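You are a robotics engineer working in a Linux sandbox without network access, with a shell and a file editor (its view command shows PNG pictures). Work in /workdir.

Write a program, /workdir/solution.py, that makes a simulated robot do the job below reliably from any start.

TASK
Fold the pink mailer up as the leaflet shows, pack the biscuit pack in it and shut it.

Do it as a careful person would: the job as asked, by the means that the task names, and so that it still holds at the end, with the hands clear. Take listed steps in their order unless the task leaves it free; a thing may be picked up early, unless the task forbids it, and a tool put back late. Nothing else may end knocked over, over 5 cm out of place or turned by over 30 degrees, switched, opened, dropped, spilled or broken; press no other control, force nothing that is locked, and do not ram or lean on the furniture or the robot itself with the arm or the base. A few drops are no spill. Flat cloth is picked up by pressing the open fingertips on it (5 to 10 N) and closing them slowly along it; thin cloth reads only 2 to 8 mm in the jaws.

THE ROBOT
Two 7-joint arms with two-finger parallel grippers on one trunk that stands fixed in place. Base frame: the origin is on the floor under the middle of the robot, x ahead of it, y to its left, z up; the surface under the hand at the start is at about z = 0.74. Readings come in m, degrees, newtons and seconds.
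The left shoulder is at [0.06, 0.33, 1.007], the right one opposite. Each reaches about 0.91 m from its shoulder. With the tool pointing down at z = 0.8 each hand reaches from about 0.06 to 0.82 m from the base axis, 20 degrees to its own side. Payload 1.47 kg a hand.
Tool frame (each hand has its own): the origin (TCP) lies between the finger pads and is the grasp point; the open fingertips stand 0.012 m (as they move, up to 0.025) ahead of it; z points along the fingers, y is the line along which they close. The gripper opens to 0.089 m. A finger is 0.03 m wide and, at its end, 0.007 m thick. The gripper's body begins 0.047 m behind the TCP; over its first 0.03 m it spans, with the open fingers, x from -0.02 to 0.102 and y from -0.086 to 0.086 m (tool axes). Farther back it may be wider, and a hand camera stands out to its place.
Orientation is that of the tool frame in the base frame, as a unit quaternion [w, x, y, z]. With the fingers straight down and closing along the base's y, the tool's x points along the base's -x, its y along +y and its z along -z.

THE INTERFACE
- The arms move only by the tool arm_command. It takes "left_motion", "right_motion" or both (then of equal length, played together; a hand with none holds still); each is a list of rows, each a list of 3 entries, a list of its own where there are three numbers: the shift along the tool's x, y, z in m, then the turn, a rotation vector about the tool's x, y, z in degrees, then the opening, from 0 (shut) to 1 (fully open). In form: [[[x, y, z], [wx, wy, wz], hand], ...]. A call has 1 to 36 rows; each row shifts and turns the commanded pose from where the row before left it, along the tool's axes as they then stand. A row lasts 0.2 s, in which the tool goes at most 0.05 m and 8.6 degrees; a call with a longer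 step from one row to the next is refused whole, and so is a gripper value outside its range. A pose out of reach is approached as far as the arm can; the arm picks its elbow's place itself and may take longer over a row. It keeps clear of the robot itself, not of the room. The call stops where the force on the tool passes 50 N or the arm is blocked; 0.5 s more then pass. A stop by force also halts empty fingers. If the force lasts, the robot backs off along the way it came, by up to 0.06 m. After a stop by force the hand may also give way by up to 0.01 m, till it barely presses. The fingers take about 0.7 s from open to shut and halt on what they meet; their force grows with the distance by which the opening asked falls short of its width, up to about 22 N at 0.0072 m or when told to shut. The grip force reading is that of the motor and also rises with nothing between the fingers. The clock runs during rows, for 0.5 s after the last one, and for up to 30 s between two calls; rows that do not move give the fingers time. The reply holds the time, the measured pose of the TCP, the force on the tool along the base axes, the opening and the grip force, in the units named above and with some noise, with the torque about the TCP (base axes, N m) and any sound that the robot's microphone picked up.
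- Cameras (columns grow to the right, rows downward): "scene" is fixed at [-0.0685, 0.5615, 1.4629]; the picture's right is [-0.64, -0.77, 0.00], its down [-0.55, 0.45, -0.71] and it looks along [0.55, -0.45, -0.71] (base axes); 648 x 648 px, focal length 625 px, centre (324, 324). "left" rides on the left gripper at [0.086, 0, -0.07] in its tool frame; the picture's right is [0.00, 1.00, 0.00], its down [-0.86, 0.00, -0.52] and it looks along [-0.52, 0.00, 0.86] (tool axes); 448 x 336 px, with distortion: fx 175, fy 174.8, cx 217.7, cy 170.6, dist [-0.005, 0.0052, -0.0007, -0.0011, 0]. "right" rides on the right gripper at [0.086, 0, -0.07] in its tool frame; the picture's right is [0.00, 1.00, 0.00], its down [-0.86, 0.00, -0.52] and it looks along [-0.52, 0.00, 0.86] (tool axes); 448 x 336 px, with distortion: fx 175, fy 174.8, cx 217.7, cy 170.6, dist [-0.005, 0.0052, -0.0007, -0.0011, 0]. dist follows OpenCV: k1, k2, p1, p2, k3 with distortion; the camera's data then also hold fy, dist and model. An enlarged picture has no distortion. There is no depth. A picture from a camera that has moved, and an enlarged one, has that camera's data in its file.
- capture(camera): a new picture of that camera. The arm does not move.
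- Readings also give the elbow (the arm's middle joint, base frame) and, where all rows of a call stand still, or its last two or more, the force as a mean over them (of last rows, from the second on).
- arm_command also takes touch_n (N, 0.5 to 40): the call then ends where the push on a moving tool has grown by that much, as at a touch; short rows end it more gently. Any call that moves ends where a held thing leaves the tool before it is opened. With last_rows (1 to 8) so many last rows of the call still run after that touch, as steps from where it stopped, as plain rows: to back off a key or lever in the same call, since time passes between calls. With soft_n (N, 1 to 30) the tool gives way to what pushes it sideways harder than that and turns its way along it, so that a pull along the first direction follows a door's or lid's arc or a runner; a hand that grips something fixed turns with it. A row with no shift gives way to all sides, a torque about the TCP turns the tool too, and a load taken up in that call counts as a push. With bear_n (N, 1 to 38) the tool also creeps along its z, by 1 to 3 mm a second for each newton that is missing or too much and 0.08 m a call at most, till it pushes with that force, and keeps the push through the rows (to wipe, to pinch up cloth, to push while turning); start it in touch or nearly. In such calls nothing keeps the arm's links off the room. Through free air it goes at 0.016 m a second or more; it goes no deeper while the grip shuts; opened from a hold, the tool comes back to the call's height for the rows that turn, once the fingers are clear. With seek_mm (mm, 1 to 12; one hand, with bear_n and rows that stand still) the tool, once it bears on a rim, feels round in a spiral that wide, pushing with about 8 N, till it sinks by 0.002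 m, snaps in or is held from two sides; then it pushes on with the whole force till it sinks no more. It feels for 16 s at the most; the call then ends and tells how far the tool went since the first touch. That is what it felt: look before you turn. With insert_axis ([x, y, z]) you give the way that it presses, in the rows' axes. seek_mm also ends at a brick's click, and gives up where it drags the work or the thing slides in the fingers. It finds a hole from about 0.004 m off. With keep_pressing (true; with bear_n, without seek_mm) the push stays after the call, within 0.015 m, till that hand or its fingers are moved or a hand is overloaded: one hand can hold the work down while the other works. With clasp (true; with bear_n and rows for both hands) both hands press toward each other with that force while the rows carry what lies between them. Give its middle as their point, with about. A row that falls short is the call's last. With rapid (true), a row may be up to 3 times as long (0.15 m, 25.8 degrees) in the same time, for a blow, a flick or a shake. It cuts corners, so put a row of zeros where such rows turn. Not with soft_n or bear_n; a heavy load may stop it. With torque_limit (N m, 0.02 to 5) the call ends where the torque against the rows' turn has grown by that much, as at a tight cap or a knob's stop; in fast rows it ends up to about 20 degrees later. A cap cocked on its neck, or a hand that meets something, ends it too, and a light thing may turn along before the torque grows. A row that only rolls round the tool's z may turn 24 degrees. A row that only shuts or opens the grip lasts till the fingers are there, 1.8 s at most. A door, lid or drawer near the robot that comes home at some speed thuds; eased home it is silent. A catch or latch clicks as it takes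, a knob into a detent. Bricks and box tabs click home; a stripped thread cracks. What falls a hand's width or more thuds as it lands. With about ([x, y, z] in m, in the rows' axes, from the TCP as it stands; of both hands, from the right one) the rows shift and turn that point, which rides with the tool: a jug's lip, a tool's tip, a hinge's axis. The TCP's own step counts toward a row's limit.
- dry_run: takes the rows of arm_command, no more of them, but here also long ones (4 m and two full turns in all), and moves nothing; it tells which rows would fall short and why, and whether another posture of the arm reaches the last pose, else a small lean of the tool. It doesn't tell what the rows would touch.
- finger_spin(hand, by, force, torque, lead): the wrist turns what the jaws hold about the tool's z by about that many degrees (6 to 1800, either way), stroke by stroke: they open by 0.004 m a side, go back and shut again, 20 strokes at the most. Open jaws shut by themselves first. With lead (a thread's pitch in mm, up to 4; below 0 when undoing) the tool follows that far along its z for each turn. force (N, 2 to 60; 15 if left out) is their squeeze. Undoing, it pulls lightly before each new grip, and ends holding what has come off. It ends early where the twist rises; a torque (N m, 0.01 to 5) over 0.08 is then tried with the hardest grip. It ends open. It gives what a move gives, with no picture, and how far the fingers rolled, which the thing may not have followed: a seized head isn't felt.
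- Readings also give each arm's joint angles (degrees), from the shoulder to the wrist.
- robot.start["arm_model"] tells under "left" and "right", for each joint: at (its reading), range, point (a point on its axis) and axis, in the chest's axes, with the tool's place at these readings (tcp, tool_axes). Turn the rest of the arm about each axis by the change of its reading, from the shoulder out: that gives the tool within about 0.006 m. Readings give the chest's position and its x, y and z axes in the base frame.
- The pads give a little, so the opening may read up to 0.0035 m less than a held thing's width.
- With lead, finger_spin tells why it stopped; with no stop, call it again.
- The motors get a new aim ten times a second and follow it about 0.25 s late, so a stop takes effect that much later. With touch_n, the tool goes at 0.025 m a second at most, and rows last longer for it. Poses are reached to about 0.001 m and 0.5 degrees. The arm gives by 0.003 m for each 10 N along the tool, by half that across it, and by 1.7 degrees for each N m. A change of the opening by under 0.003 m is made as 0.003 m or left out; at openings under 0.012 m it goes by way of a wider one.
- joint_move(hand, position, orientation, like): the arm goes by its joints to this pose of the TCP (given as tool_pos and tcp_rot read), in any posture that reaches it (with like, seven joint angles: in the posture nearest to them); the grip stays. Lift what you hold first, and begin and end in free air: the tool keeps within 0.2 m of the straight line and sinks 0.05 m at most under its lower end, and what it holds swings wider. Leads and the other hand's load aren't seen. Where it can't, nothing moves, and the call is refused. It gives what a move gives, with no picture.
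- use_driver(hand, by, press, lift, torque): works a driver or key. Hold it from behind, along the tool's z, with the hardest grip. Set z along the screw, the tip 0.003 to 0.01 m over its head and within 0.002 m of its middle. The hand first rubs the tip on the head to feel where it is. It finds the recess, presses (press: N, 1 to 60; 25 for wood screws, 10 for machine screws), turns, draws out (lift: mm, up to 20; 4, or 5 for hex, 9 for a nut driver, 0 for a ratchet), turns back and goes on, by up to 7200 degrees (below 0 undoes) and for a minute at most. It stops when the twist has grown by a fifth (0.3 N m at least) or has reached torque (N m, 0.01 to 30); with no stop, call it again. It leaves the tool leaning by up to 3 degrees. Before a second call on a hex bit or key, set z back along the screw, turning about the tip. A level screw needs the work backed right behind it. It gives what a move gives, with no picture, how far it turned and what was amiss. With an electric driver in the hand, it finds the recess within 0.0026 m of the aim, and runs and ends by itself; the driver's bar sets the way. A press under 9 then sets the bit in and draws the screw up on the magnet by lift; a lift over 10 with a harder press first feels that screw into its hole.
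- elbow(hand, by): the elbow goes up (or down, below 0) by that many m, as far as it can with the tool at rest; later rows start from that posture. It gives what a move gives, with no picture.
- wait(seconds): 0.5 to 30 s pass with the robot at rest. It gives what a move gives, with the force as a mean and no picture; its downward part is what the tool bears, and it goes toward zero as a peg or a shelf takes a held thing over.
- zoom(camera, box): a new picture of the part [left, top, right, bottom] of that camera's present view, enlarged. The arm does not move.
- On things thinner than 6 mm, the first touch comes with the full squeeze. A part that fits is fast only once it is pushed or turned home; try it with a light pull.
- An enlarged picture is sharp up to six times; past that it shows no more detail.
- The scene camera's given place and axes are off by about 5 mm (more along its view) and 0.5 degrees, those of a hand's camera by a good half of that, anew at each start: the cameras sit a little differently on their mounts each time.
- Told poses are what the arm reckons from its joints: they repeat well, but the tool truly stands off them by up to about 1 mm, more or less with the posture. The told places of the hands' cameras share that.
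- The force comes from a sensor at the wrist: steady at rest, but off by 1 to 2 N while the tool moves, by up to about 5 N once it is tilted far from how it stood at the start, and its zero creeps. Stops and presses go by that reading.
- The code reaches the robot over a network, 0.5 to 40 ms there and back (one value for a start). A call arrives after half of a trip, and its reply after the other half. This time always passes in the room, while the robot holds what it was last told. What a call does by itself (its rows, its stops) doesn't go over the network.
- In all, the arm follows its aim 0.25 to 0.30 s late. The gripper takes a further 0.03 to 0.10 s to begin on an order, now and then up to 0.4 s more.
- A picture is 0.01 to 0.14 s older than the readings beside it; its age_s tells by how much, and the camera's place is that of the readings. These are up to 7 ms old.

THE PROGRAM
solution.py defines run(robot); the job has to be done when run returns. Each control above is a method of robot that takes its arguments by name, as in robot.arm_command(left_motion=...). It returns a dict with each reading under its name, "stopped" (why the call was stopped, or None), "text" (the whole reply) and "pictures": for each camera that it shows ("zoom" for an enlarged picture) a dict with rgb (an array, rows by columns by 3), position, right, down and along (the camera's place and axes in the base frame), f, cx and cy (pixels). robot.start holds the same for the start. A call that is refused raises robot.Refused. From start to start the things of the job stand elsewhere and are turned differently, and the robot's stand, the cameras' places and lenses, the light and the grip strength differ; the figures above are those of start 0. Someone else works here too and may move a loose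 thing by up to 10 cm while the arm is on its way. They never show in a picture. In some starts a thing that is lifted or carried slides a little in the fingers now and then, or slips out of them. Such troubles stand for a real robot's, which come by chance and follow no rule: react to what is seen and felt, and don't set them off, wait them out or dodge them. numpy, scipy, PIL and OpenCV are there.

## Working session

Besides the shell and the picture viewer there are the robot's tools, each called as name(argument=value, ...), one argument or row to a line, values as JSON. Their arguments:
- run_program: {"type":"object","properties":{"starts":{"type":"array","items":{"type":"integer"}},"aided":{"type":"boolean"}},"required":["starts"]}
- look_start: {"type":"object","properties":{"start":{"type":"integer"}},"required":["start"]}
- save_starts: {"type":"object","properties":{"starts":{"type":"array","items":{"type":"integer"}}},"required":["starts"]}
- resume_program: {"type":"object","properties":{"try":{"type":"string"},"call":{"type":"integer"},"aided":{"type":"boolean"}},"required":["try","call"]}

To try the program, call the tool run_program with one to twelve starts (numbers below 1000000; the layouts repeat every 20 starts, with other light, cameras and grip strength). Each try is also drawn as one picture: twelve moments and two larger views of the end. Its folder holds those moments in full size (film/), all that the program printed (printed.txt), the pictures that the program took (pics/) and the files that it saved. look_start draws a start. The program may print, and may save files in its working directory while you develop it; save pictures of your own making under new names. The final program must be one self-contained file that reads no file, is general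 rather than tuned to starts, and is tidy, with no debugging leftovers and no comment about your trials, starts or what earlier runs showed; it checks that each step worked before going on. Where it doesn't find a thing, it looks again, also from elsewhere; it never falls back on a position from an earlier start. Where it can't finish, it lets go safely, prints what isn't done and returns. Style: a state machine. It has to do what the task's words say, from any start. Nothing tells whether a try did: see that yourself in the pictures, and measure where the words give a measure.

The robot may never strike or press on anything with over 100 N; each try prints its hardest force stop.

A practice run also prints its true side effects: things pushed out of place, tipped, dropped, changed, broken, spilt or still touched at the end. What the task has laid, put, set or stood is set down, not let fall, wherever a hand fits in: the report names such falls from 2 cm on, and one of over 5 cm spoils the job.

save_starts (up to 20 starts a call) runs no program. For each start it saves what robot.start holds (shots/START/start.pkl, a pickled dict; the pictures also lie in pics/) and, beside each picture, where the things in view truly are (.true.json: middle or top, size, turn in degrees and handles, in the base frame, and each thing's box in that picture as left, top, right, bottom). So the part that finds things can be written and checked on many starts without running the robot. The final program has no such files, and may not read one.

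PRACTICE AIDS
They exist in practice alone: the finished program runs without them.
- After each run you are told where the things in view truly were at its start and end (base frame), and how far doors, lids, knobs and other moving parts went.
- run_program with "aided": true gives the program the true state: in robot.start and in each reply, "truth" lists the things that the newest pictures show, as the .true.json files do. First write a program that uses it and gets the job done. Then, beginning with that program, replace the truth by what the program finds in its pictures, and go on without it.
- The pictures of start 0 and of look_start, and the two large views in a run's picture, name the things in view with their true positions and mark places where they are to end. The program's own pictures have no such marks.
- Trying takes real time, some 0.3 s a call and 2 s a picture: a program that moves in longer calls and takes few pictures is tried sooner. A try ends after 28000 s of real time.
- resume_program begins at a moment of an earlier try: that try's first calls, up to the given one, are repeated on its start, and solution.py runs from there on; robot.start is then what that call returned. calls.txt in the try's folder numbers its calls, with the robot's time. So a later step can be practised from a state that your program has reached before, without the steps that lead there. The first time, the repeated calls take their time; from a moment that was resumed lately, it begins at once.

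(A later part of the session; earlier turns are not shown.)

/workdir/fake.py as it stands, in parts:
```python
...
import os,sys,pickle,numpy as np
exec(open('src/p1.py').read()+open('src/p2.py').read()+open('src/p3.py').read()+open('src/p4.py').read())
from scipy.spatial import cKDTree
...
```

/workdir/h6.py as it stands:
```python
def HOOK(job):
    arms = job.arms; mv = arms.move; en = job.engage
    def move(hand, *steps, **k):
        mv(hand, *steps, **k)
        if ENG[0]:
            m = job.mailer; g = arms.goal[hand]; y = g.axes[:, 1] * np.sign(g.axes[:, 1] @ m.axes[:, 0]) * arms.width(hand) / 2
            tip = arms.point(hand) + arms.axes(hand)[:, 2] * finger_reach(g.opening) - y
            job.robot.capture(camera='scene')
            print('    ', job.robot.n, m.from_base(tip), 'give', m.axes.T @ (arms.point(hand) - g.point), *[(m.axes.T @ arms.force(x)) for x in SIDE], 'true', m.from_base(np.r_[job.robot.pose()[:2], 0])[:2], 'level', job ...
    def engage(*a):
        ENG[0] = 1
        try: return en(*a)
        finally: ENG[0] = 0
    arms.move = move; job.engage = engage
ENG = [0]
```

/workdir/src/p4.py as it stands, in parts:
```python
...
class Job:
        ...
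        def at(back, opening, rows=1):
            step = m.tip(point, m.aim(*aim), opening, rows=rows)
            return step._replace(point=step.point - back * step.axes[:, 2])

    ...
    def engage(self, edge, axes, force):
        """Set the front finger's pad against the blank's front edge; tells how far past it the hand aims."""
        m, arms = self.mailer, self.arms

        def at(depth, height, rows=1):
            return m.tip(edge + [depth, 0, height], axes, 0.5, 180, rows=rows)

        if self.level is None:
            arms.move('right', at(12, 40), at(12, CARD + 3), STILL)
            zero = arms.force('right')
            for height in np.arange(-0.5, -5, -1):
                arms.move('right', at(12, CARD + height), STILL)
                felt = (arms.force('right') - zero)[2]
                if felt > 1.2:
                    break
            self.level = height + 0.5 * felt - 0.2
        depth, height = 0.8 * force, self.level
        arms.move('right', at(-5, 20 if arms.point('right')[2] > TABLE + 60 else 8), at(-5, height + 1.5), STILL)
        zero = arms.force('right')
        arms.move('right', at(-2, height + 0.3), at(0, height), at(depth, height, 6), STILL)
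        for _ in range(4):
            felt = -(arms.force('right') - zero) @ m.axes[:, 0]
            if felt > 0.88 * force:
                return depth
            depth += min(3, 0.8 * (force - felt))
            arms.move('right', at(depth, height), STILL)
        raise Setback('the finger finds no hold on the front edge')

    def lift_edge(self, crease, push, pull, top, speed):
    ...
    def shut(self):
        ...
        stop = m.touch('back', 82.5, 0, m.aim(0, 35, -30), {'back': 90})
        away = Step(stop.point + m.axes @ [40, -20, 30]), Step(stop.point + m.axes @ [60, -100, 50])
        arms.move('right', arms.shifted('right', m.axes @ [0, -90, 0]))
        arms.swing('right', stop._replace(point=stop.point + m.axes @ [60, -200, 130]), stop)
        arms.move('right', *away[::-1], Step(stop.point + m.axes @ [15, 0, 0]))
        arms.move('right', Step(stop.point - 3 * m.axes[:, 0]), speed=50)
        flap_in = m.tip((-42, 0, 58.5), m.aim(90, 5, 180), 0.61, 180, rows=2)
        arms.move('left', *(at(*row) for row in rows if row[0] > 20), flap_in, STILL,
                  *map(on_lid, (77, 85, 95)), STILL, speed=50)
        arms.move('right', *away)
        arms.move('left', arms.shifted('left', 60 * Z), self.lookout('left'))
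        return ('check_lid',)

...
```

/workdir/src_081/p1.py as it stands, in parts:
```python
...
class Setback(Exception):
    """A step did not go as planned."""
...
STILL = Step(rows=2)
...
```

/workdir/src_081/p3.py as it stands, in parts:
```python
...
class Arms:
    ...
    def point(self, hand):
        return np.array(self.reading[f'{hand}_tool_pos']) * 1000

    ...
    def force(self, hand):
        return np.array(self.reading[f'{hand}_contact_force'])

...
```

```bash
cd /workdir; cat src/p3.py; cat src/dev.py
```

```text
# ---------------------------------------------------------------- the arms

class Arms:
    """Moves the hands through steps that are given in the base frame."""

    def __init__(self, robot):
        self.robot = robot
        self.reading = robot.start
        self.model = robot.start['arm_model']
        self.chest = np.array(robot.start['chest position']) * 1000
        self.chest_axes = np.array(robot.start['chest axes']).T
        self.goal = {}
        self.clicks = 0
        self.loaded = False
        for hand in SIDE:
            self.settle(hand, min(1.0, self.width(hand) / SPAN))

    def point(self, hand):
        return np.array(self.reading[f'{hand}_tool_pos']) * 1000

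    def axes(self, hand):
        w, *xyz = self.reading[f'{hand}_tcp_rot']
        return Rotation.from_quat([*xyz, w]).as_matrix()

    def force(self, hand):
        return np.array(self.reading[f'{hand}_contact_force'])

    def width(self, hand):
        return self.reading[f'{hand}_width'] * 1000

    def shoulder(self, hand):
        return self.chest + self.chest_axes @ self.model[hand]['point'][0] * 1000

    def give(self, hand):
        """How far the hand yields to each newton that pushes it up: the arm swings outward too."""
        outward = (self.point(hand) - self.shoulder(hand)) * [1, 1, 0]
        return 0.27 * outward / np.linalg.norm(outward) + 0.5 * Z

    def settle(self, hand, opening):
        """Take the measured pose as the commanded one, as the robot does after a stop."""
        self.goal[hand] = Step(self.point(hand), self.axes(hand), opening)

    def shifted(self, hand, shift, rows=1):
        return Step(self.goal[hand].point + shift, rows=rows)

    def wait(self, seconds):
        self.reading = self.robot.wait(seconds=seconds)

    def track(self, hand, steps, speed, spin):
        """One pose for each row of 0.2 s along the steps."""
        poses, last = [], self.goal[hand]
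        for step in steps:
            step = Step(*(old if new is None else new for old, new in zip(last, step)))
            shift, twist = step.point - last.point, turn_between(last.axes, step.axes)
            seconds = max(np.linalg.norm(shift) / speed, np.linalg.norm(twist) / spin)
            count = max(step.rows, int(np.ceil(seconds / 0.2 - 1e-6)))
            poses += [Step(last.point + shift * part, last.axes @ turn(twist, part),
                           last.opening + (step.opening - last.opening) * part)
                      for part in np.arange(1, count + 1) / count]
            last = step
        return poses

    def move(self, hand, *steps, speed=200, spin=40):
        self.move_both({hand: steps}, speed, spin)

    def move_both(self, paths, speed=200, spin=40):
        """Play the paths together; a stop by force or a pose out of reach is a setback.

        The robot also stops where card that touched both fingers comes free. That is no mishap,
        so both hands take up their poses again and go on.
        """
        tracks = {hand: self.track(hand, steps, speed, spin) for hand, steps in paths.items()}
        for _ in range(12):
            count = min(36, max(map(len, tracks.values())))
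            if not count:
                return
            poses = {hand: tracks.get(hand, []) for hand in SIDE}
            poses = {hand: (row + [(row or [self.goal[hand]])[-1]] * count)[:count] for hand, row in poses.items()}
            stop = self.play({hand: poses[hand] for hand in tracks})
            if not stop:
                self.check_reached(tracks)
                tracks = {hand: track[count:] for hand, track in tracks.items()}
                continue
            row = re.search(r'row (\d+)', stop)
            done = min(count, int(row[1])) - 1 if row else count - 1
            for hand in SIDE:
                self.settle(hand, poses[hand][done].opening)
            if self.loaded or 'left the tool' not in stop:
                raise Setback(stop)
            tracks = {hand: self.track(hand, [poses[hand][done]._replace(rows=3)], speed, spin)
                      + tracks.get(hand, [])[done + 1:] for hand in SIDE}
        raise Setback('the move was stopped again and again')

    def feel(self, hand, step, speed):
        """Go slowly toward a pose; tells whether something stopped the hand on the way."""
        stop = self.play({hand: self.track(hand, [step], speed, 40)}, touch_n=6)
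        if stop:
            for each in SIDE:
                self.settle(each, self.goal[each].opening)
        return bool(stop)

    def play(self, tracks, **options):
        for hand, poses in tracks.items():
            rows = options[f'{hand}_motion'] = []
            for last, pose in zip([self.goal[hand], *poses], poses):
                rows.append([(last.axes.T @ (pose.point - last.point) / 1000).tolist(),
                             turn_between(last.axes, pose.axes).tolist(), float(np.clip(pose.opening, 0, 1))])
        self.reading = self.robot.arm_command(**options)
        self.goal.update({hand: poses[-1] for hand, poses in tracks.items()})
        self.clicks += ' '.join(re.findall(r'^heard.*', self.reading['text'], re.M)).count('click')
        return self.reading['stopped']

    def check_reached(self, hands):
        worst = 0
        for hand in hands:
            miss = np.linalg.norm(self.point(hand) - self.goal[hand].point) - 1.2 * np.linalg.norm(self.force(hand))
            worst = max(worst, miss)
            if miss > 2:
                self.settle(hand, self.goal[hand].opening)
        if worst > 8:
            raise Setback('a hand fell short of its place')

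    def forward(self, hand, joints):
        model, axes, shift = self.model[hand], np.eye(3), np.zeros(3)
        for point, axis, at, joint in zip(model['point'], model['axis'], model['at'], joints):
            bend = turn(axis, joint - at)
            axes, shift = axes @ bend, shift + axes @ (point - bend @ point)
        return (self.chest + self.chest_axes @ (axes @ model['tcp'] + shift) * 1000,
                self.chest_axes @ axes @ np.transpose(model['tool_axes']))

    def posture(self, hand, step, seed=None):
        """Joint angles for a pose with the elbow up, the forearm unrolled and the limits far off."""
        low, high = np.transpose(self.model[hand]['range'])
        x, y, _ = step.point - self.shoulder(hand)
        swivel = self.model[hand]['axis'][0][2] * np.degrees(np.arctan2(y, x))

        def misfit(joints):
            point, axes = self.forward(hand, joints)
            return np.r_[point - step.point, 5 * turn_between(axes, step.axes), 0.02 * joints[2], 0.005 * joints[4],
                         0.03 * np.maximum(0, np.maximum(low + 20 - joints, joints - high + 20))]

        seeds = [[swivel, 20, 0, 120, 0, pitch, roll] for pitch in (50, -45) for roll in (-120, 0, 120)]
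        fits = [least_squares(misfit, joints, bounds=(low, high), max_nfev=30)
                for joints in (seeds if seed is None else [seed])]
        return min(fits, key=lambda fit: fit.cost).x

    def swing(self, hand, step, work=None):
        """Go through free air by the joints, into the posture that suits the work to follow, and come to rest."""
        like = self.posture(hand, step, work and self.posture(hand, work))
        *xyz, w = Rotation.from_matrix(step.axes).as_quat().tolist()
        self.reading = self.robot.joint_move(hand=hand, position=(step.point / 1000).tolist(),
                                             orientation=[w, *xyz], like=like.tolist())
        self.goal[hand] = Step(step.point, step.axes, self.goal[hand].opening)
        if self.reading['stopped']:
            for each in SIDE:
                self.settle(each, self.goal[each].opening)
            raise Setback(self.reading['stopped'])
        self.move(hand, Step(opening=step.opening))




# ================================================================ dev
import pickle, builtins, traceback
np.set_printoptions(precision=1, suppress=True, linewidth=200)
_log = open('log.txt', 'w')
def print(*a):
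    _log.write(' '.join(str(x) for x in a).replace('[ ', '[').replace('  ', ' ') + '\n'); _log.flush()
TN = {'front wall': 'front', 'back wall': 'back', 'lid': 'lid', 'tuck flap': 'tuck'}
for _s in SIDE:
    TN.update({f'{_s} front ear': f'{_s} front ear', f'{_s} back ear': f'{_s} back ear', f'{_s} lid wing': f'{_s} wing',
               f'{_s} outer wall': f'{_s} outer', f'{_s} wall top': f'{_s} top', f'{_s} inner wall': f'{_s} inner'})
def ab(n): return ''.join(w[0] for w in n.split()).upper()
class Spy:
    def __init__(s, robot):
        s.r = robot; s.Refused = robot.Refused; s.start = dict(robot.start); s.n = 0; s.now = {}; s.T = {}; s.ang = {}; s.clock = 0
        if 'arm_model' not in s.start:
            st = pickle.load(open('/workdir/shots/19/start.pkl', 'rb')); s.start['arm_model'] = st['arm_model']
        s.note(robot.start); s.last = robot.start
    def note(s, r):
        t = r.get('truth')
        if t:
            t = t['things'] if isinstance(t, dict) else t
            s.now = {x['name'].replace('pink mailer ', ''): x for x in t}; s.T.update(s.now)
            s.ang.update({TN[n]: x['now'] for n, x in s.now.items() if n in TN and 'now' in x})
        if 'clock' in r: s.clock = r['clock']; s.last = r
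    def __getattr__(s, name):
        def call(**kw):
            r = getattr(s.r, name)(**kw); s.n += 1; s.note(r)
            if r.get('stopped'): print('  STOP', s.n, r['stopped'][:110])
            h = re.findall(r'^heard.*', r.get('text', ''), re.M)
            if h: print('  ', s.n, *h)
            if name == 'joint_move' and VERBOSE: print('  jm', kw['hand'][0], np.round(kw['like']).astype(int), np.round(np.array(r[kw['hand'] + '_joint angles']) - kw['like']).astype(int))
            if name == 'arm_command' and VERBOSE:
                o = []
                for h in SIDE:
                    if h + '_motion' in kw:
                        f = np.array(r[h + '_contact_force']); q = np.array(r[h + '_joint angles'])
                        if np.linalg.norm(f) > 1.5 or abs(q[2]) > 25: o += [h[0], (JOB.mailer.axes.T @ f) if JOB.mailer else f, 'w%.1f' % (r[h + '_width'] * 1000)] + ([q.astype(int)] if abs(q[2]) > 25 else [])
                if o: print('  ', s.n, *o)
            if name in ('zoom', 'capture'):
                pic = r['pictures']['zoom' if name == 'zoom' else kw['camera']]
                m = JOB.mailer
                pickle.dump(dict(pic=pic, cam=kw['camera'], now=getattr(s, 'now', {}), T=dict(s.T), ang=dict(s.ang), state=STATE[0], tag=TAG[0], reading={k: v for k, v in s.last.items() if k.startswith(('left', 'right'))},
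                                 belief=(m.origin.copy(), m.heading, dict(m.angles)) if m else None), open('v%03d.pkl' % s.n, 'wb'))
            return r
        return call
    def pose(s):
        m = s.T['pink mailer']; return m['centre'][0] * 1000, m['centre'][1] * 1000, (m['yaw'] + 90 + 180) % 360 - 180
STATE = [None]; TAG = [None]; VERBOSE = 0
def show(spy):
    m = spy.T.get('pink mailer')
    return ('%.0f %.0f %.0f t%s ' % (*spy.pose(), m['tilt']) if m else '') + ' '.join('%s=%.0f' % (ab(n), a) for n, a in sorted(spy.ang.items()) if abs(a - SHOWN.get(n, 0)) > 1.5 and not SHOWN.update({n: a}))
SHOWN = {}
LASTFIT = [None]
_holds = Fit.support
def _h(self): LASTFIT[0] = self; return _holds(self)
Fit.support = _h
class LogEyes(Eyes):
    def err(s, m, creases=(), got=None):
        r = s.robot; f = LASTFIT[0]; ev = '%.0f/%.0f' % tuple(f.evidence().sum((1, 2))) if f else ''
        if 'pink mailer' not in r.T: return '%.0f %.0f %.0f %s ' % (*m.origin[:2], m.heading, ev) + ' '.join('%s=%.0f%s' % (ab(c), m.angles[c], '?' * bool(got and np.isnan(got[c]))) for c in creases)
        x, y, h = r.pose(); e = np.r_[-m.from_base(np.array([x, y, TABLE]))[:2], m.heading - h]
        return '%.0f %.0f %.0f e%s %s ' % (x, y, h, e, ev) + ' '.join('%s=%.0f%+.0f%s' % (ab(c), r.ang.get(c, 0), m.angles[c] - r.ang.get(c, 0), '?' * bool(got and np.isnan(got[c]))) for c in creases)
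    def search(s, m, creases):
        ok = Eyes.search(s, m, creases); print('  search', ok, s.robot.n, s.err(m, sorted(creases))); return ok
    def calibrate(s, m, views):
        Eyes.calibrate(s, m, views); print('  calib', s.err(m))
    def measure(s, m, hands, creases):
        TAG[0] = (s.robot.n, tuple(creases))
        try: got = Eyes.measure(s, m, hands, creases)
        except Setback: print('  BAD look', s.robot.n, s.err(m, creases)); raise
        finally: TAG[0] = None
        print('  look', s.robot.n, s.err(m, creases, got)); return got
    def find_pack(s, camera, floor=TABLE, near=None):
        p = Eyes.find_pack(s, camera, floor, near); t = s.robot.T.get('biscuit pack'); o = ''
        if t: o = 'true %s %.0f' % (np.array(t['centre']) * 1000, t['yaw']) + (' e%s %.0f' % (p.centre[:2] - np.array(t['centre'][:2]) * 1000, (p.along - t['yaw'] + 90) % 180 - 90) if p else '')
        print('  pack', s.robot.n, camera, p and '%s %.0f %.2f' % (JOB.mailer.from_base(p.centre)[:2], p.along, p.likeness), o); return p
def _wrap(name):
    f = getattr(Job, name)
    def g(self, *a):
        STATE[0] = (name, *a); print('==', name, *a, 'call', self.robot.n, 't=%.0f' % self.robot.clock)
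        if self.mailer: pickle.dump(dict(state=STATE[0], mailer=vars(self.mailer), holding={h: (n, [tuple(x) for x in w]) for h, (n, w) in self.holding.items()}, goal={h: tuple(g) for h, g in self.arms.goal.items()}, level=self.level, work=self.work_place, carried=self.carried, loose=self.loose, clicks=self.arms.clicks, n=self.robot.n, T=self.robot.T, ang=self.robot.ang, model=self.arms.model, eyes={k: v for k, v in vars(self.eyes).items() if k not in ('robot', 'arms')}), open('s%03d.pkl' % self.robot.n, 'wb'))
        if STOP_AT and STOP_AT(STATE[0], self): raise SystemExit
        return f(self, *a)
    setattr(Job, name, g)
for _n in 'survey crease_back crease_front fold_front fold_back carry fold_ear square_back raise_side roll_side fold_wing fold_tuck pack check_pack shut press_lid check_lid'.split(): _wrap(_n)
STOP_AT = None; RESUME = None; HOOK = None
def run(robot):
    global JOB
    st = pickle.load(open(RESUME, 'rb')) if RESUME else None
    if st and 'left_tool_pos' not in robot.start: robot.start = {**robot.start, **robot.arm_command(left_motion=[[[0, 0, 0], [0, 0, 0], float(st['goal']['left'][2])]])}; st['n'] += 1
    if st: robot.start = {**robot.start, 'pictures': {}}
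    spy = Spy(robot); JOB = job = Job(spy); state = ('survey',)
    job.eyes = LogEyes.__new__(LogEyes); job.eyes.__init__(spy, job.arms) if 'pictures' in spy.start and not st else vars(job.eyes).update(robot=spy, arms=job.arms)
    if st:
        job.mailer = Mailer(0, 0, 0); vars(job.mailer).update(st['mailer']); state = st['state']; spy.n = st['n']; spy.T = {**st['T'], **spy.T}; spy.ang = {**st['ang'], **spy.ang}
        job.holding = {h: (n, [Step(*x) for x in w]) for h, (n, w) in st['holding'].items()}; job.arms.goal = {h: Step(*g) for h, g in st['goal'].items()}
        job.level = st.get('level'); job.work_place = st.get('work'); job.carried = st.get('carried'); job.loose = st.get('loose', set()); job.arms.clicks = st.get('clicks', 0); job.arms.model = st['model']; vars(job.eyes).update(st['eyes'])
    try:
        if HOOK: state = HOOK(job) or state
        job.run(state, lost=not st)
    except SystemExit: pass
    except Exception: print(traceback.format_exc())
    print('end t=%.0f' % spy.clock, show(spy))
def stepwise(job, hand):
    """log true angles after every step of this hand's moves"""
    mv = job.arms.move
    def move(h, *steps, **kw):
        if h != hand or len(steps) < 4: return mv(h, *steps, **kw)
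        for st in steps:
            mv(h, st, **kw); job.robot.capture(camera='scene'); m = job.mailer
            print('    tip', m.from_base(job.arms.point(h) + job.arms.goal[h].axes[:, 2] * finger_reach(0)), 'w%.0f' % job.arms.width(h), *[(m.axes.T @ job.arms.force(x)).round() for x in SIDE], show(job.robot))
    job.arms.move = move

def rowwise(job, hand, when):
    """play row by row and log both hands"""
    pl = job.arms.play
    def play(tracks, **k):
        if not when(): return pl(tracks, **k)
        for i in range(len(next(iter(tracks.values())))):
            stop = pl({h: t[i:i + 1] for h, t in tracks.items()}, **k); a = job.arms; m = job.mailer
            print('   row', i, *[x for h in SIDE for x in (h[0], m.axes.T @ (a.point(h) - a.goal[h].point), (m.axes.T @ a.force(h)).round(), np.round(a.reading[h + '_joint angles']).astype(int))])
            if stop: return stop
    job.arms.play = play
```

```bash
cd /workdir; python - <<'P'
s=open('src/p4.py').read()
s=s.replace("""                if felt > 1.2:
                    break
            self.level = height + 0.5 * felt - 0.2
""","""                if felt > 3.5:
                    break
            self.level = height + 0.5 * felt - 0.3
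""")
s=s.replace("""            arms.move('right', at(depth, height), STILL)
        raise Setback('the finger finds no hold on the front edge')""","""            arms.move('right', at(depth, height), STILL)
        self.level -= 0.5
        raise Setback('the finger finds no hold on the front edge')""")
s=s.replace("np.arange(-0.5, -5, -1)","np.arange(-0.5, -7, -1)")
s=s.replace("map(on_lid, (77, 85, 95))","map(on_lid, (77, 85, 98))")
open('src/p4.py','w').write(s)
P
diff src/p4.py src_081/p4.py; ./B "$(cat h6.py)" 'STOP_AT=lambda s,j: s[0]=="fold_front"'
```

```text
254c254
<             for height in np.arange(-0.5, -7, -1):
---
>             for height in np.arange(-0.5, -5, -1):
257c257
<                 if felt > 3.5:
---
>                 if felt > 1.2:
259c259
<             self.level = height + 0.5 * felt - 0.3
---
>             self.level = height + 0.5 * felt - 0.2
270d269
<         self.level -= 0.5
706c705
<                   *map(on_lid, (77, 85, 98)), STILL, speed=50)
---
>                   *map(on_lid, (77, 85, 95)), STILL, speed=50)
```

run_program(
  starts=[205,8,121,128],
  aided=true,
)

```text
start 205: the program ran to its end; ended at 148 s after 114 calls; force stops 0; side effects: mailer is still touched; picture: runs/084_start205/film.png
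truly, at the start (base frame, m): pink mailer middle [0.34, 0.161, 0.741], turned -86.0 degrees; biscuit pack middle [0.497, -0.123, 0.75], turned 128.0 degrees; pink mailer inside top [0.344, 0.161, 0.743], turned -86.0 degrees; pink mailer left back ear middle [0.41, 0.278, 0.741], turned to 0.0 degrees (shut 90.0, open 0.0); pink mailer left outer wall middle [0.332, 0.281, 0.741], turned to -0.0 degrees (shut 90.0, open 0.0); pink mailer left wall top middle [0.33, 0.31, 0.741], turned to 0.0 degrees (shut 90.0, open 0.0); pink mailer back wall middle [0.419, 0.166, 0.741], turned to -0.0 degrees (shut 90.0, open 0.0); pink mailer left lid wing middle [0.49, 0.272, 0.741], turned to 0.0 degrees (shut 90.0, open 0.0); pink mailer left inner wall middle [0.328, 0.34, 0.741], turned to 0.0 degrees (shut 90.0, open 0.0); pink mailer left front ear middle [0.255, 0.268, 0.741], turned to -0.0 degrees (shut 90.0, open 0.0); pink mailer lid middle [0.496, 0.171, 0.741], turned to -0.0 degrees (shut 90.0, open 0.0); pink mailer right inner wall middle [0.351, -0.018, 0.741], turned to 0.0 degrees (shut 90.0, open 0.0); pink mailer front wall middle [0.261, 0.156, 0.741], turned to -0.0 degrees (shut 90.0, open 0.0); pink mailer right wall top middle [0.349, 0.011, 0.741], turned to 0.0 degrees (shut 90.0, open 0.0); pink mailer right outer wall middle [0.347, 0.041, 0.741], turned to -0.0 degrees (shut 90.0, open 0.0); pink mailer tuck flap middle [0.569, 0.176, 0.741], turned to -0.0 degrees (shut 90.0, open 0.0)
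truly, at the end (base frame, m): pink mailer middle [0.337, 0.162, 0.741], turned -86.0 degrees; biscuit pack middle [0.497, -0.123, 0.75], turned 128.0 degrees; pink mailer inside top [0.341, 0.162, 0.743], turned -86.0 degrees; pink mailer left outer wall middle [0.33, 0.282, 0.742], turned to 0.6 degrees (shut 90.0, open 0.0); pink mailer left back ear middle [0.406, 0.279, 0.749], turned to 0.1 degrees (shut 90.0, open 0.0); pink mailer left wall top middle [0.328, 0.311, 0.742], turned to -0.0 degrees (shut 90.0, open 0.0); pink mailer back wall middle [0.415, 0.167, 0.75], turned to 18.6 degrees (shut 90.0, open 0.0); pink mailer left inner wall middle [0.326, 0.341, 0.742], turned to -0.0 degrees (shut 90.0, open 0.0); pink mailer left front ear middle [0.254, 0.269, 0.75], turned to -0.0 degrees (shut 90.0, open 0.0); pink mailer left lid wing middle [0.482, 0.273, 0.775], turned to 0.1 degrees (shut 90.0, open 0.0); pink mailer front wall middle [0.26, 0.157, 0.75], turned to 19.0 degrees (shut 90.0, open 0.0); pink mailer lid middle [0.488, 0.172, 0.775], turned to -0.0 degrees (shut 90.0, open 0.0); pink mailer right front ear middle [0.269, 0.044, 0.75], turned to 0.0 degrees (shut 90.0, open 0.0); pink mailer right outer wall middle [0.345, 0.042, 0.742], turned to 0.7 degrees (shut 90.0, open 0.0); pink mailer right wall top middle [0.347, 0.012, 0.742], turned to -0.0 degrees (shut 90.0, open 0.0); pink mailer right back ear middle [0.421, 0.054, 0.75], turned to 0.5 degrees (shut 90.0, open 0.0)
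truly, parts that move: pink mailer left back ear turns from 90 (shut) to 0 (open) degrees: 0 at the start, 0 to 0.1 on the way, 0.1 at the end; pink mailer left outer wall turns from 90 (shut) to 0 (open) degrees: -0 at the start, -0 to 2.6 on the way, 0.6 at the end; pink mailer left wall top turns from 90 (shut) to 0 (open) degrees: 0 at the start, 0 to 0 on the way, -0 at the end; pink mailer back wall turns from 90 (shut) to 0 (open) degrees: -0 at the start, -0 to 51.2 on the way, 18.6 at the end; pink mailer left lid wing turns from 90 (shut) to 0 (open) degrees: 0 at the start, 0 to 0.1 on the way, 0.1 at the end; pink mailer left inner wall turns from 90 (shut) to 0 (open) degrees: 0 at the start, 0 to 0 on the way, -0 at the end; pink mailer left front ear turns from 90 (shut) to 0 (open) degrees: -0 at the start, -0 to -0 on the way, -0 at the end; pink mailer lid turns from 90 (shut) to 0 (open) degrees: -0 at the start, -0 to 0.2 on the way, -0 at the end

start 8: the program ran to its end; ended at 94 s after 68 calls; force stops 0; side effects: mailer is still touched; picture: runs/084_start8/film.png
truly, at the start (base frame, m): pink mailer middle [0.312, 0.044, 0.741], turned -94.0 degrees; biscuit pack middle [0.453, -0.262, 0.75], turned -165.0 degrees; pink mailer inside top [0.316, 0.044, 0.743], turned -94.0 degrees; pink mailer left lid wing middle [0.475, 0.135, 0.741], turned to 0.0 degrees (shut 90.0, open 0.0); pink mailer left back ear middle [0.397, 0.152, 0.741], turned to 0.0 degrees (shut 90.0, open 0.0); pink mailer lid middle [0.468, 0.034, 0.741], turned to -0.0 degrees (shut 90.0, open 0.0); pink mailer back wall middle [0.391, 0.039, 0.741], turned to -0.0 degrees (shut 90.0, open 0.0); pink mailer left outer wall middle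 [0.32, 0.164, 0.741], turned to -0.0 degrees (shut 90.0, open 0.0); pink mailer left wall top middle [0.322, 0.194, 0.741], turned to 0.0 degrees (shut 90.0, open 0.0); pink mailer tuck flap middle [0.541, 0.029, 0.741], turned to -0.0 degrees (shut 90.0, open 0.0); pink mailer left inner wall middle [0.324, 0.223, 0.741], turned to 0.0 degrees (shut 90.0, open 0.0); pink mailer right inner wall middle [0.3, -0.134, 0.741], turned to 0.0 degrees (shut 90.0, open 0.0); pink mailer right back ear middle [0.382, -0.073, 0.741], turned to 0.0 degrees (shut 90.0, open 0.0); pink mailer right wall top middle [0.302, -0.105, 0.741], turned to 0.0 degrees (shut 90.0, open 0.0); pink mailer right lid wing middle [0.462, -0.067, 0.741], turned to 0.0 degrees (shut 90.0, open 0.0); pink mailer right outer wall middle [0.304, -0.075, 0.741], turned to -0.0 degrees (shut 90.0, open 0.0)
truly, at the end (base frame, m): pink mailer middle [0.311, 0.045, 0.741], turned -93.0 degrees; biscuit pack middle [0.453, -0.262, 0.75], turned -165.0 degrees; pink mailer inside top [0.315, 0.045, 0.743], turned -93.0 degrees; pink mailer left outer wall middle [0.318, 0.165, 0.742], turned to 0.5 degrees (shut 90.0, open 0.0); pink mailer left back ear middle [0.394, 0.154, 0.749], turned to 0.1 degrees (shut 90.0, open 0.0); pink mailer left wall top middle [0.319, 0.195, 0.742], turned to -0.0 degrees (shut 90.0, open 0.0); pink mailer back wall middle [0.389, 0.041, 0.75], turned to 18.5 degrees (shut 90.0, open 0.0); pink mailer left inner wall middle [0.321, 0.224, 0.742], turned to -0.0 degrees (shut 90.0, open 0.0); pink mailer left front ear middle [0.241, 0.162, 0.75], turned to -0.0 degrees (shut 90.0, open 0.0); pink mailer left lid wing middle [0.468, 0.138, 0.775], turned to 0.0 degrees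 (shut 90.0, open 0.0); pink mailer front wall middle [0.234, 0.049, 0.75], turned to 18.7 degrees (shut 90.0, open 0.0); pink mailer right front ear middle [0.229, -0.064, 0.75], turned to 0.0 degrees (shut 90.0, open 0.0); pink mailer lid middle [0.462, 0.037, 0.774], turned to -0.1 degrees (shut 90.0, open 0.0); pink mailer right outer wall middle [0.305, -0.075, 0.742], turned to 0.6 degrees (shut 90.0, open 0.0); pink mailer right wall top middle [0.304, -0.105, 0.742], turned to -0.0 degrees (shut 90.0, open 0.0); pink mailer right back ear middle [0.382, -0.072, 0.75], turned to 0.6 degrees (shut 90.0, open 0.0)
truly, parts that move: pink mailer left lid wing turns from 90 (shut) to 0 (open) degrees: 0 at the start, 0 to 0.1 on the way, 0 at the end; pink mailer left back ear turns from 90 (shut) to 0 (open) degrees: 0 at the start, 0 to 0.1 on the way, 0.1 at the end; pink mailer lid turns from 90 (shut) to 0 (open) degrees: -0 at the start, -0.1 to 0.2 on the way, -0.1 at the end; pink mailer back wall turns from 90 (shut) to 0 (open) degrees: -0 at the start, -0 to 51 on the way, 18.5 at the end; pink mailer left outer wall turns from 90 (shut) to 0 (open) degrees: -0 at the start, -0 to 2.6 on the way, 0.5 at the end; pink mailer left wall top turns from 90 (shut) to 0 (open) degrees: 0 at the start, 0 to 0 on the way, -0 at the end; pink mailer tuck flap turns from 90 (shut) to 0 (open) degrees: -0 at the start, -0 to -0 on the way, -0 at the end; pink mailer left inner wall turns from 90 (shut) to 0 (open) degrees: 0 at the start, 0 to 0 on the way, -0 at the end

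start 121: the program ran to its end; ended at 96 s after 70 calls; force stops 0; side effects: mailer is still touched; picture: runs/084_start121/film.png
truly, at the start (base frame, m): pink mailer middle [0.406, 0.167, 0.741], turned -64.0 degrees; biscuit pack middle [0.547, -0.172, 0.75], turned 123.0 degrees; pink mailer inside top [0.41, 0.169, 0.743], turned -64.0 degrees; pink mailer right inner wall middle [0.486, 0.007, 0.741], turned to 0.0 degrees (shut 90.0, open 0.0); pink mailer right wall top middle [0.473, 0.033, 0.741], turned to 0.0 degrees (shut 90.0, open 0.0); pink mailer right outer wall middle [0.459, 0.06, 0.741], turned to -0.0 degrees (shut 90.0, open 0.0); pink mailer right front ear middle [0.386, 0.032, 0.741], turned to -0.0 degrees (shut 90.0, open 0.0); pink mailer right back ear middle [0.526, 0.101, 0.741], turned to 0.0 degrees (shut 90.0, open 0.0); pink mailer left outer wall middle [0.353, 0.275, 0.741], turned to -0.0 degrees (shut 90.0, open 0.0); pink mailer left back ear middle [0.426, 0.303, 0.741], turned to 0.0 degrees (shut 90.0, open 0.0); pink mailer left wall top middle [0.34, 0.302, 0.741], turned to 0.0 degrees (shut 90.0, open 0.0); pink mailer left inner wall middle [0.327, 0.328, 0.741], turned to 0.0 degrees (shut 90.0, open 0.0); pink mailer back wall middle [0.477, 0.202, 0.741], turned to -0.0 degrees (shut 90.0, open 0.0); pink mailer left front ear middle [0.287, 0.234, 0.741], turned to -0.0 degrees (shut 90.0, open 0.0); pink mailer front wall middle [0.336, 0.132, 0.741], turned to 0.0 degrees (shut 90.0, open 0.0); pink mailer left lid wing middle [0.502, 0.328, 0.741], turned to 0.0 degrees (shut 90.0, open 0.0)
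truly, at the end (base frame, m): pink mailer middle [0.404, 0.167, 0.741], turned -64.0 degrees; biscuit pack middle [0.547, -0.172, 0.75], turned 123.0 degrees; pink mailer inside top [0.408, 0.169, 0.743], turned -64.0 degrees; pink mailer left outer wall middle [0.351, 0.275, 0.742], turned to 0.5 degrees (shut 90.0, open 0.0); pink mailer left back ear middle [0.423, 0.302, 0.749], turned to 0.1 degrees (shut 90.0, open 0.0); pink mailer left wall top middle [0.338, 0.302, 0.742], turned to -0.0 degrees (shut 90.0, open 0.0); pink mailer back wall middle [0.474, 0.202, 0.75], turned to 18.6 degrees (shut 90.0, open 0.0); pink mailer left inner wall middle [0.325, 0.328, 0.742], turned to -0.0 degrees (shut 90.0, open 0.0); pink mailer left front ear middle [0.286, 0.235, 0.749], turned to -0.0 degrees (shut 90.0, open 0.0); pink mailer left lid wing middle [0.496, 0.325, 0.775], turned to 0.0 degrees (shut 90.0, open 0.0); pink mailer front wall middle [0.335, 0.133, 0.75], turned to 17.8 degrees (shut 90.0, open 0.0); pink mailer right front ear middle [0.385, 0.032, 0.749], turned to 0.0 degrees (shut 90.0, open 0.0); pink mailer lid middle [0.54, 0.234, 0.775], turned to -0.1 degrees (shut 90.0, open 0.0); pink mailer right outer wall middle [0.457, 0.06, 0.742], turned to 0.7 degrees (shut 90.0, open 0.0); pink mailer right wall top middle [0.47, 0.033, 0.742], turned to -0.0 degrees (shut 90.0, open 0.0); pink mailer right back ear middle [0.522, 0.1, 0.75], turned to 0.5 degrees (shut 90.0, open 0.0)
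truly, parts that move: pink mailer right inner wall turns from 90 (shut) to 0 (open) degrees: 0 at the start, 0 to 0 on the way, -0 at the end; pink mailer right wall top turns from 90 (shut) to 0 (open) degrees: 0 at the start, 0 to 0 on the way, -0 at the end; pink mailer right outer wall turns from 90 (shut) to 0 (open) degrees: -0 at the start, -0 to 4.5 on the way, 0.7 at the end; pink mailer right front ear turns from 90 (shut) to 0 (open) degrees: -0 at the start, -0 to -0 on the way, 0 at the end; pink mailer right back ear turns from 90 (shut) to 0 (open) degrees: 0 at the start, -0.3 to 0.6 on the way, 0.5 at the end; pink mailer left outer wall turns from 90 (shut) to 0 (open) degrees: -0 at the start, -0 to 2.6 on the way, 0.5 at the end; pink mailer left back ear turns from 90 (shut) to 0 (open) degrees: 0 at the start, 0 to 0.1 on the way, 0.1 at the end; pink mailer left wall top turns from 90 (shut) to 0 (open) degrees: 0 at the start, 0 to 0 on the way, -0 at the end

start 128: the program ran to its end; ended at 99 s after 69 calls; force stops 0; side effects: mailer is still touched; picture: runs/084_start128/film.png
truly, at the start (base frame, m): pink mailer middle [0.312, 0.044, 0.741], turned -94.0 degrees; biscuit pack middle [0.453, -0.262, 0.75], turned -165.0 degrees; pink mailer inside top [0.316, 0.044, 0.743], turned -94.0 degrees; pink mailer right lid wing middle [0.462, -0.067, 0.741], turned to 0.0 degrees (shut 90.0, open 0.0); pink mailer left lid wing middle [0.475, 0.135, 0.741], turned to 0.0 degrees (shut 90.0, open 0.0); pink mailer left back ear middle [0.397, 0.152, 0.741], turned to 0.0 degrees (shut 90.0, open 0.0); pink mailer right inner wall middle [0.3, -0.134, 0.741], turned to 0.0 degrees (shut 90.0, open 0.0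); pink mailer right back ear middle [0.382, -0.073, 0.741], turned to 0.0 degrees (shut 90.0, open 0.0); pink mailer lid middle [0.468, 0.034, 0.741], turned to -0.0 degrees (shut 90.0, open 0.0); pink mailer back wall middle [0.391, 0.039, 0.741], turned to -0.0 degrees (shut 90.0, open 0.0); pink mailer right wall top middle [0.302, -0.105, 0.741], turned to 0.0 degrees (shut 90.0, open 0.0); pink mailer left outer wall middle [0.32, 0.164, 0.741], turned to -0.0 degrees (shut 90.0, open 0.0); pink mailer tuck flap middle [0.541, 0.029, 0.741], turned to -0.0 degrees (shut 90.0, open 0.0); pink mailer left wall top middle [0.322, 0.194, 0.741], turned to 0.0 degrees (shut 90.0, open 0.0); pink mailer right outer wall middle [0.304, -0.075, 0.741], turned to -0.0 degrees (shut 90.0, open 0.0); tea towel middle [0.62, -0.477, 0.761], its own corners [[0.642, -0.392, 0.741], [0.565, -0.499, 0.741], [0.573, -0.562, 0.755], [0.71, -0.421, 0.741]], 23% lying open
truly, at the end (base frame, m): pink mailer middle [0.31, 0.045, 0.741], turned -93.0 degrees; biscuit pack middle [0.453, -0.262, 0.75], turned -165.0 degrees; pink mailer inside top [0.314, 0.044, 0.743], turned -93.0 degrees; pink mailer left outer wall middle [0.317, 0.164, 0.742], turned to 0.4 degrees (shut 90.0, open 0.0); pink mailer left back ear middle [0.393, 0.153, 0.749], turned to 0.1 degrees (shut 90.0, open 0.0); pink mailer left wall top middle [0.319, 0.194, 0.742], turned to -0.0 degrees (shut 90.0, open 0.0); pink mailer back wall middle [0.388, 0.04, 0.75], turned to 18.6 degrees (shut 90.0, open 0.0); pink mailer left inner wall middle [0.32, 0.224, 0.742], turned to -0.0 degrees (shut 90.0, open 0.0); pink mailer left front ear middle [0.24, 0.161, 0.75], turned to -0.0 degrees (shut 90.0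, open 0.0); pink mailer left lid wing middle [0.468, 0.137, 0.775], turned to 0.1 degrees (shut 90.0, open 0.0); pink mailer front wall middle [0.233, 0.049, 0.75], turned to 19.0 degrees (shut 90.0, open 0.0); pink mailer right front ear middle [0.228, -0.064, 0.75], turned to 0.0 degrees (shut 90.0, open 0.0); pink mailer lid middle [0.461, 0.036, 0.775], turned to 0.0 degrees (shut 90.0, open 0.0); pink mailer right outer wall middle [0.304, -0.075, 0.742], turned to 0.6 degrees (shut 90.0, open 0.0); pink mailer right wall top middle [0.302, -0.105, 0.742], turned to -0.0 degrees (shut 90.0, open 0.0); pink mailer right back ear middle [0.38, -0.072, 0.75], turned to 0.6 degrees (shut 90.0, open 0.0)
truly, parts that move: pink mailer right lid wing turns from 90 (shut) to 0 (open) degrees: 0 at the start, 0 to 0.3 on the way, 0.3 at the end; pink mailer left lid wing turns from 90 (shut) to 0 (open) degrees: 0 at the start, 0 to 0.1 on the way, 0.1 at the end; pink mailer left back ear turns from 90 (shut) to 0 (open) degrees: 0 at the start, 0 to 0.1 on the way, 0.1 at the end; pink mailer right inner wall turns from 90 (shut) to 0 (open) degrees: 0 at the start, 0 to 0 on the way, -0 at the end; pink mailer right back ear turns from 90 (shut) to 0 (open) degrees: 0 at the start, -0.3 to 0.6 on the way, 0.6 at the end; pink mailer lid turns from 90 (shut) to 0 (open) degrees: -0 at the start, -0 to 0.2 on the way, 0 at the end; pink mailer back wall turns from 90 (shut) to 0 (open) degrees: -0 at the start, -0 to 50.8 on the way, 18.6 at the end; pink mailer right wall top turns from 90 (shut) to 0 (open) degrees: 0 at the start, 0 to 0 on the way, -0 at the end
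```

```bash
cd /workdir; for s in 205 8 121 128; do echo "--- $s"; cut -c1-170 runs/084_start$s/log.txt; done
```

```text
--- 205
 search True 3 340 161 4 e[0.9 -1.6 -0.2] 2544/223 
== survey call 3 t=0
 calib 340 161 4 e[0.2 0.5 -1.2] 2544/223 
== crease_back call 20 t=26
 look 31 340 161 4 e[0.2 -1. -1.3] 1149/293 F=-0-1 B=0-0
   33 [-93.5 -65.9  5.8] give [-0.3 0.1 -0.2] [3.3 -0.6 25.1] [-0.1 0.1 -0.3] true [-1.2 1. ] level None
   35 [-93.9 -65.9  3. ] give [-0.7 0.2 0.5] [3.3 -0.5 25.3] [0.2 -0.2 2.1] true [-1.2 1. ] level None
   37 [-94.4 -65.9  2.8] give [-1.  0.2 1.3] [3.3 -0.4 25.2] [-0.2 -0.8 4.3] true [-1.2 1. ] level None
   39 [-110.8 -66.1  1.6] give [-0.4 -0.1 -0.4] [3.2 -0.3 25.3] [-0.1 0.1 0. ] true [-1.2 1. ] level 0.49999999999999983
   41 [-98.6 -64.7  2.7] give [-0.3 1.3 2.2] [3.4 -0.5 25.2] [-2.3 0.1 3.5] true [-1.2 1. ] level 0.49999999999999983
   43 [-96.6 -64.7  2.6] give [-1.3 1.2 2.1] [3.3 -0.5 25.1] [-2.1 0.2 3.3] true [-1.2 1. ] level 0.49999999999999983
   45 [-93.3 -64.8  2.7] give [-1.  1.1 2.2] [3.3 -0.3 25.5] [-2.2 0.3 3.7] true [-1.2 1. ] level 0.49999999999999983
   47 [-90.5 -64.9  2.6] give [-1.2 1.  2.1] [3.3 -0.4 25.2] [-2.4 0.6 3.1] true [-1.2 1. ] level 0.49999999999999983
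   49 [-90. -64.8  2.3] give [-3.2 1.1 1.9] [3.3 -0.4 25.1] [-5.5 -0.2 4.3] true [-1.2 1. ] level 0.49999999999999983
Setback in "crease back": the finger finds no hold on the front edge
 search True 59 339 161 4 e[-0.  1.8 -1. ] 2017/182 B=0-0 F=-0-0
 look 65 339 161 4 e[-0.1 0.7 -1.1] 2216/242 B=0+0 F=-0-0
== crease_back call 69 t=85
 look 81 339 161 4 e[0.6 -0.7 -1.4] 1148/298 F=-0-1 B=0-0
   83 [-110.6 -66.6  1.6] give [-0.5 -0.6 0.1] [3.7 -0.4 23.2] [0.  0.3 -0.2] true [-0.6 0.7] level -1.6653345369377348e-16
   85 [-104.1 -65.9  0.1] give [-5.9 0.2 0.2] [3.9 -0.3 22.9] [-8.3 -1.7 2.1] true [-0.6 0.7] level -1.6653345369377348e-16
   87 [-104.  -65.9  -0. ] give [-6.9 0.2 0.1] [4. -0.2 22.9] [-10.  -1.5  2.4] true [-0.6 0.7] level -1.6653345369377348e-16
 look 97 338 162 4 e[0.8 -1.5 -1.5] 1238/396 F=1-1 B=19+0
== crease_front call 97 t=126
 look 99 338 162 4 e[0.8 -1.6 -1.5] 1245/385 F=1-1 B=19+0
   101 [-110.4 -65.8  1. ] give [-0.3 0.2 -0.5] [3.8 -0.2 25.6] [0.1 0.3 -0.1] true [-0.8 1.6] level -1.6653345369377348e-16
   103 [-103.6 -65.1  -0.6] give [-7.6 1. -0.4] [4.3 -0.2 25.3] [-10.6 -0.8  2.5] true [-0.8 1.6] level -1.6653345369377348e-16
   105 [-103.4 -65.  -0.7] give [-9.  1.1 -0.5] [4.5 -0.4 25.1] [-13.1 -0.  3. ] true [-0.8 1.6] level -1.6653345369377348e-16
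 look 114 337 162 4 e[-0.2 -1.3 -1.2] 1363/408 F=19+1 B=19+0
== fold_front call 114 t=148
end t=148 337 162 4 t0 B=19 F=19
--- 8
 search True 3 312 44 -4 e[-2.5 -0.9 0.1] 2222/165 
== survey call 3 t=0
 calib 312 44 -4 e[0.7 -0.2 0.7] 2222/165 
== crease_back call 20 t=29
 look 31 312 44 -4 e[0.1 -0.5 0.5] 1161/297 F=-0+1 B=0+0
   33 [-94.1 -66.9  5.8] give [-0.7 -0.8 -0.2] [4.2 -1.3 23.2] [-0.4 0.1 0.1] true [-0.1 0.5] level None
   35 [-93.4 -66.1  3.6] give [0.1 -0.1 1.1] [4. -1.4 23.3] [-0.4 -1.2 3.5] true [-0.1 0.5] level None
   37 [-93.5 -66.1  3.4] give [-0. -0.1 1.9] [4.1 -1.4 23.2] [-1.1 -1.7 5.1] true [-0.1 0.5] level None
   39 [-110.7 -66.2  2.6] give [-0.2 -0.1 0.4] [4.1 -1. 23.4] [-0.2 0.1 0.1] true [-0.1 0.5] level 0.7
   41 [-105.  -65.8  0.4] give [-5.6 0.2 -0.1] [4.4 -1.3 23.1] [-12.1  1.1  2.3] true [-0.1 0.5] level 0.7
 look 52 311 45 -4 e[0.2 -0.5 0.7] 1210/401 F=1+0 B=18-0
== crease_front call 52 t=72
 look 54 311 45 -4 e[0.2 -0.6 0.7] 1228/382 F=1+0 B=18+0
   56 [-111.  -66.2  2.2] give [-0.5 -0.1 0. ] [3.9 -0.5 25.9] [-0.1 -0.  0.1] true [-0.2 0.6] level 0.7
   58 [-104.5 -66.2  0.3] give [-7.8 -0.1 -0.2] [4.5 -0.6 25.3] [-15.1  0.3  4.1] true [-0.2 0.6] level 0.7
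 look 68 311 45 -3 e[0.5 -0.5 0.3] 1316/449 F=19+0 B=18-0
== fold_front call 68 t=94
end t=94 311 45 -3 t0 B=18 F=19
--- 121
 search True 3 406 167 26 e[1.9 0.6 0.3] 2118/165 
== survey call 3 t=0
 calib 406 167 26 e[1.5 1.3 0.1] 2118/165 
== crease_back call 20 t=27
 look 32 406 167 26 e[0.8 0.7 -0. ] 1161/415 F=-0+0 B=0-0
   34 [-93.9 -66.  6.1] give [-0.8 0.  0.1] [3.5 -0.5 23.8] [-0.5 0.  0.2] true [-0.8 -0.7] level None
   36 [-93.3 -66.1  4.3] give [0. -0.1 1.8] [3.8 -0.5 23.9] [-0.7 -0.3 3.4] true [-0.8 -0.7] level None
   38 [-93.2 -66.  4.2] give [0.2 -0.  2.7] [3.8 -0.1 23.7] [-1.2 -0.6 4.2] true [-0.8 -0.7] level None
   40 [-110.5 -65.9  2.1] give [-0.5 0.  0.4] [3.8 -0.3 23.9] [-0.5 0.  0.1] true [-0.8 -0.7] level 0.2
   42 [-104.9 -65.5  0.7] give [-5.5 0.5 0.7] [4.1 -0.3 23.4] [-10.  -1.7  4.9] true [-0.8 -0.7] level 0.2
 look 54 405 167 26 e[0.5 1.1 -0.2] 1279/388 F=1-0 B=19-0
== crease_front call 54 t=73
 look 56 405 167 26 e[0.4 1. -0.1] 1278/396 F=1-1 B=19+0
   58 [-109.7 -65.7  2. ] give [0.3 0.2 0.3] [4.3 -0.5 27.3] [-0.5 -0.1 0.3] true [-0.4 -1. ] level 0.2
   60 [-104.3 -65.6  0.2] give [-7.1 0.5 0.3] [4.5 -0.5 26.8] [-13.8 -2.1  7.2] true [-0.4 -1. ] level 0.2
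 look 70 404 167 26 e[0.  1.1 -0.1] 1358/352 F=18+0 B=19-0
== fold_front call 70 t=96
end t=96 404 167 26 t0 B=19 F=18
--- 128
 search True 3 312 44 -4 e[1.6 1. 0.2] 2536/92 
== survey call 3 t=0
 calib 312 44 -4 e[1.3 -0.1 0.9] 2536/92 
== crease_back call 20 t=31
 look 32 312 44 -4 e[0.1 0.3 0.8] 1143/311 F=-0+1 B=0+0
   34 [-93.4 -66.1  5.8] give [-0. -0.1 -0.2] [3.1 1.1 25.8] [0.1 0. -0.1] true [-0.1 -0.3] level None
   36 [-93.8 -66.1  4.3] give [-0.4 -0.1 1.8] [3.1 1.1 25.5] [-0.1 -1.  3.3] true [-0.1 -0.3] level None
   38 [-94.1 -66.  4. ] give [-0.4 -0.  2.6] [3.2 1. 25.5] [-0.5 -2.3 5.4] true [-0.1 -0.3] level None
   40 [-110.3 -66.3  2.9] give [0.1 -0.3 0.5] [2.8 1.2 25.7] [0. -0.1 -0.1] true [-0.1 -0.3] level 0.95
   42 [-105.5 -66.1  1. ] give [-5.9 -0.1 0.3] [3.7 0.9 25.1] [-13.2 -0.5  3.4] true [-0.1 -0.3] level 0.95
 look 53 311 44 -4 e[0.1 1.3 0.9] 1214/394 F=1+1 B=19+0
== crease_front call 53 t=76
 look 55 311 44 -4 e[0. 1.3 0.9] 1218/389 F=1+1 B=19+0
   57 [-110.6 -65.5  2.9] give [-0.2 0.5 0.5] [4.5 -0.9 25.3] [0.1 0. -0.1] true [-0. -1.3] level 0.95
   59 [-104.4 -66.2  0.6] give [-7.4 -0.1 -0. ] [5.7 -1.4 24.5] [-16.3  0.3  4.2] true [-0. -1.3] level 0.95
 look 69 310 45 -3 e[0.2 0.1 0.6] 1396/436 F=19+1 B=19+0
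== fold_front call 69 t=99
end t=99 310 45 -3 t0 B=19 F=19
```

```bash
cd /workdir; python - <<'P'
s=open('src/p4.py').read()
s=s.replace("""                felt = (arms.force('right') - zero)[2]
                if felt > 3.5:
                    break
            self.level = height + 0.5 * felt - 0.3
        depth, height = 0.8 * force, self.level
""","""                if (arms.force('right') - zero)[2] > 3:
                    break
            self.level = height + (arms.point('right') - arms.goal['right'].point)[2] - 0.3
        depth, height = 0.8 * force, self.level - 0.6
""")
open('src/p4.py','w').write(s)
P
sed -n 243,272p src/p4.py; ./B "$(cat h6.py)" 'STOP_AT=lambda s,j: s[0]=="fold_front"'
```

```text
    def engage(self, edge, axes, force):
        """Set the front finger's pad against the blank's front edge; tells how far past it the hand aims."""
        m, arms = self.mailer, self.arms

        def at(depth, height, rows=1):
            return m.tip(edge + [depth, 0, height], axes, 0.5, 180, rows=rows)

        if self.level is None:
            arms.move('right', at(12, 40), at(12, CARD + 3), STILL)
            zero = arms.force('right')
            for height in np.arange(-0.5, -7, -1):
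                arms.move('right', at(12, CARD + height), STILL)
                if (arms.force('right') - zero)[2] > 3:
                    break
            self.level = height + (arms.point('right') - arms.goal['right'].point)[2] - 0.3
        depth, height = 0.8 * force, self.level - 0.6
        arms.move('right', at(-5, 20 if arms.point('right')[2] > TABLE + 60 else 8), at(-5, height + 1.5), STILL)
        zero = arms.force('right')
        arms.move('right', at(-2, height + 0.3), at(0, height), at(depth, height, 6), STILL)
        for _ in range(4):
            felt = -(arms.force('right') - zero) @ m.axes[:, 0]
            if felt > 0.88 * force:
                return depth
            depth += min(3, 0.8 * (force - felt))
            arms.move('right', at(depth, height), STILL)
        self.level -= 0.5
        raise Setback('the finger finds no hold on the front edge')

    def lift_edge(self, crease, push, pull, top, speed):
```

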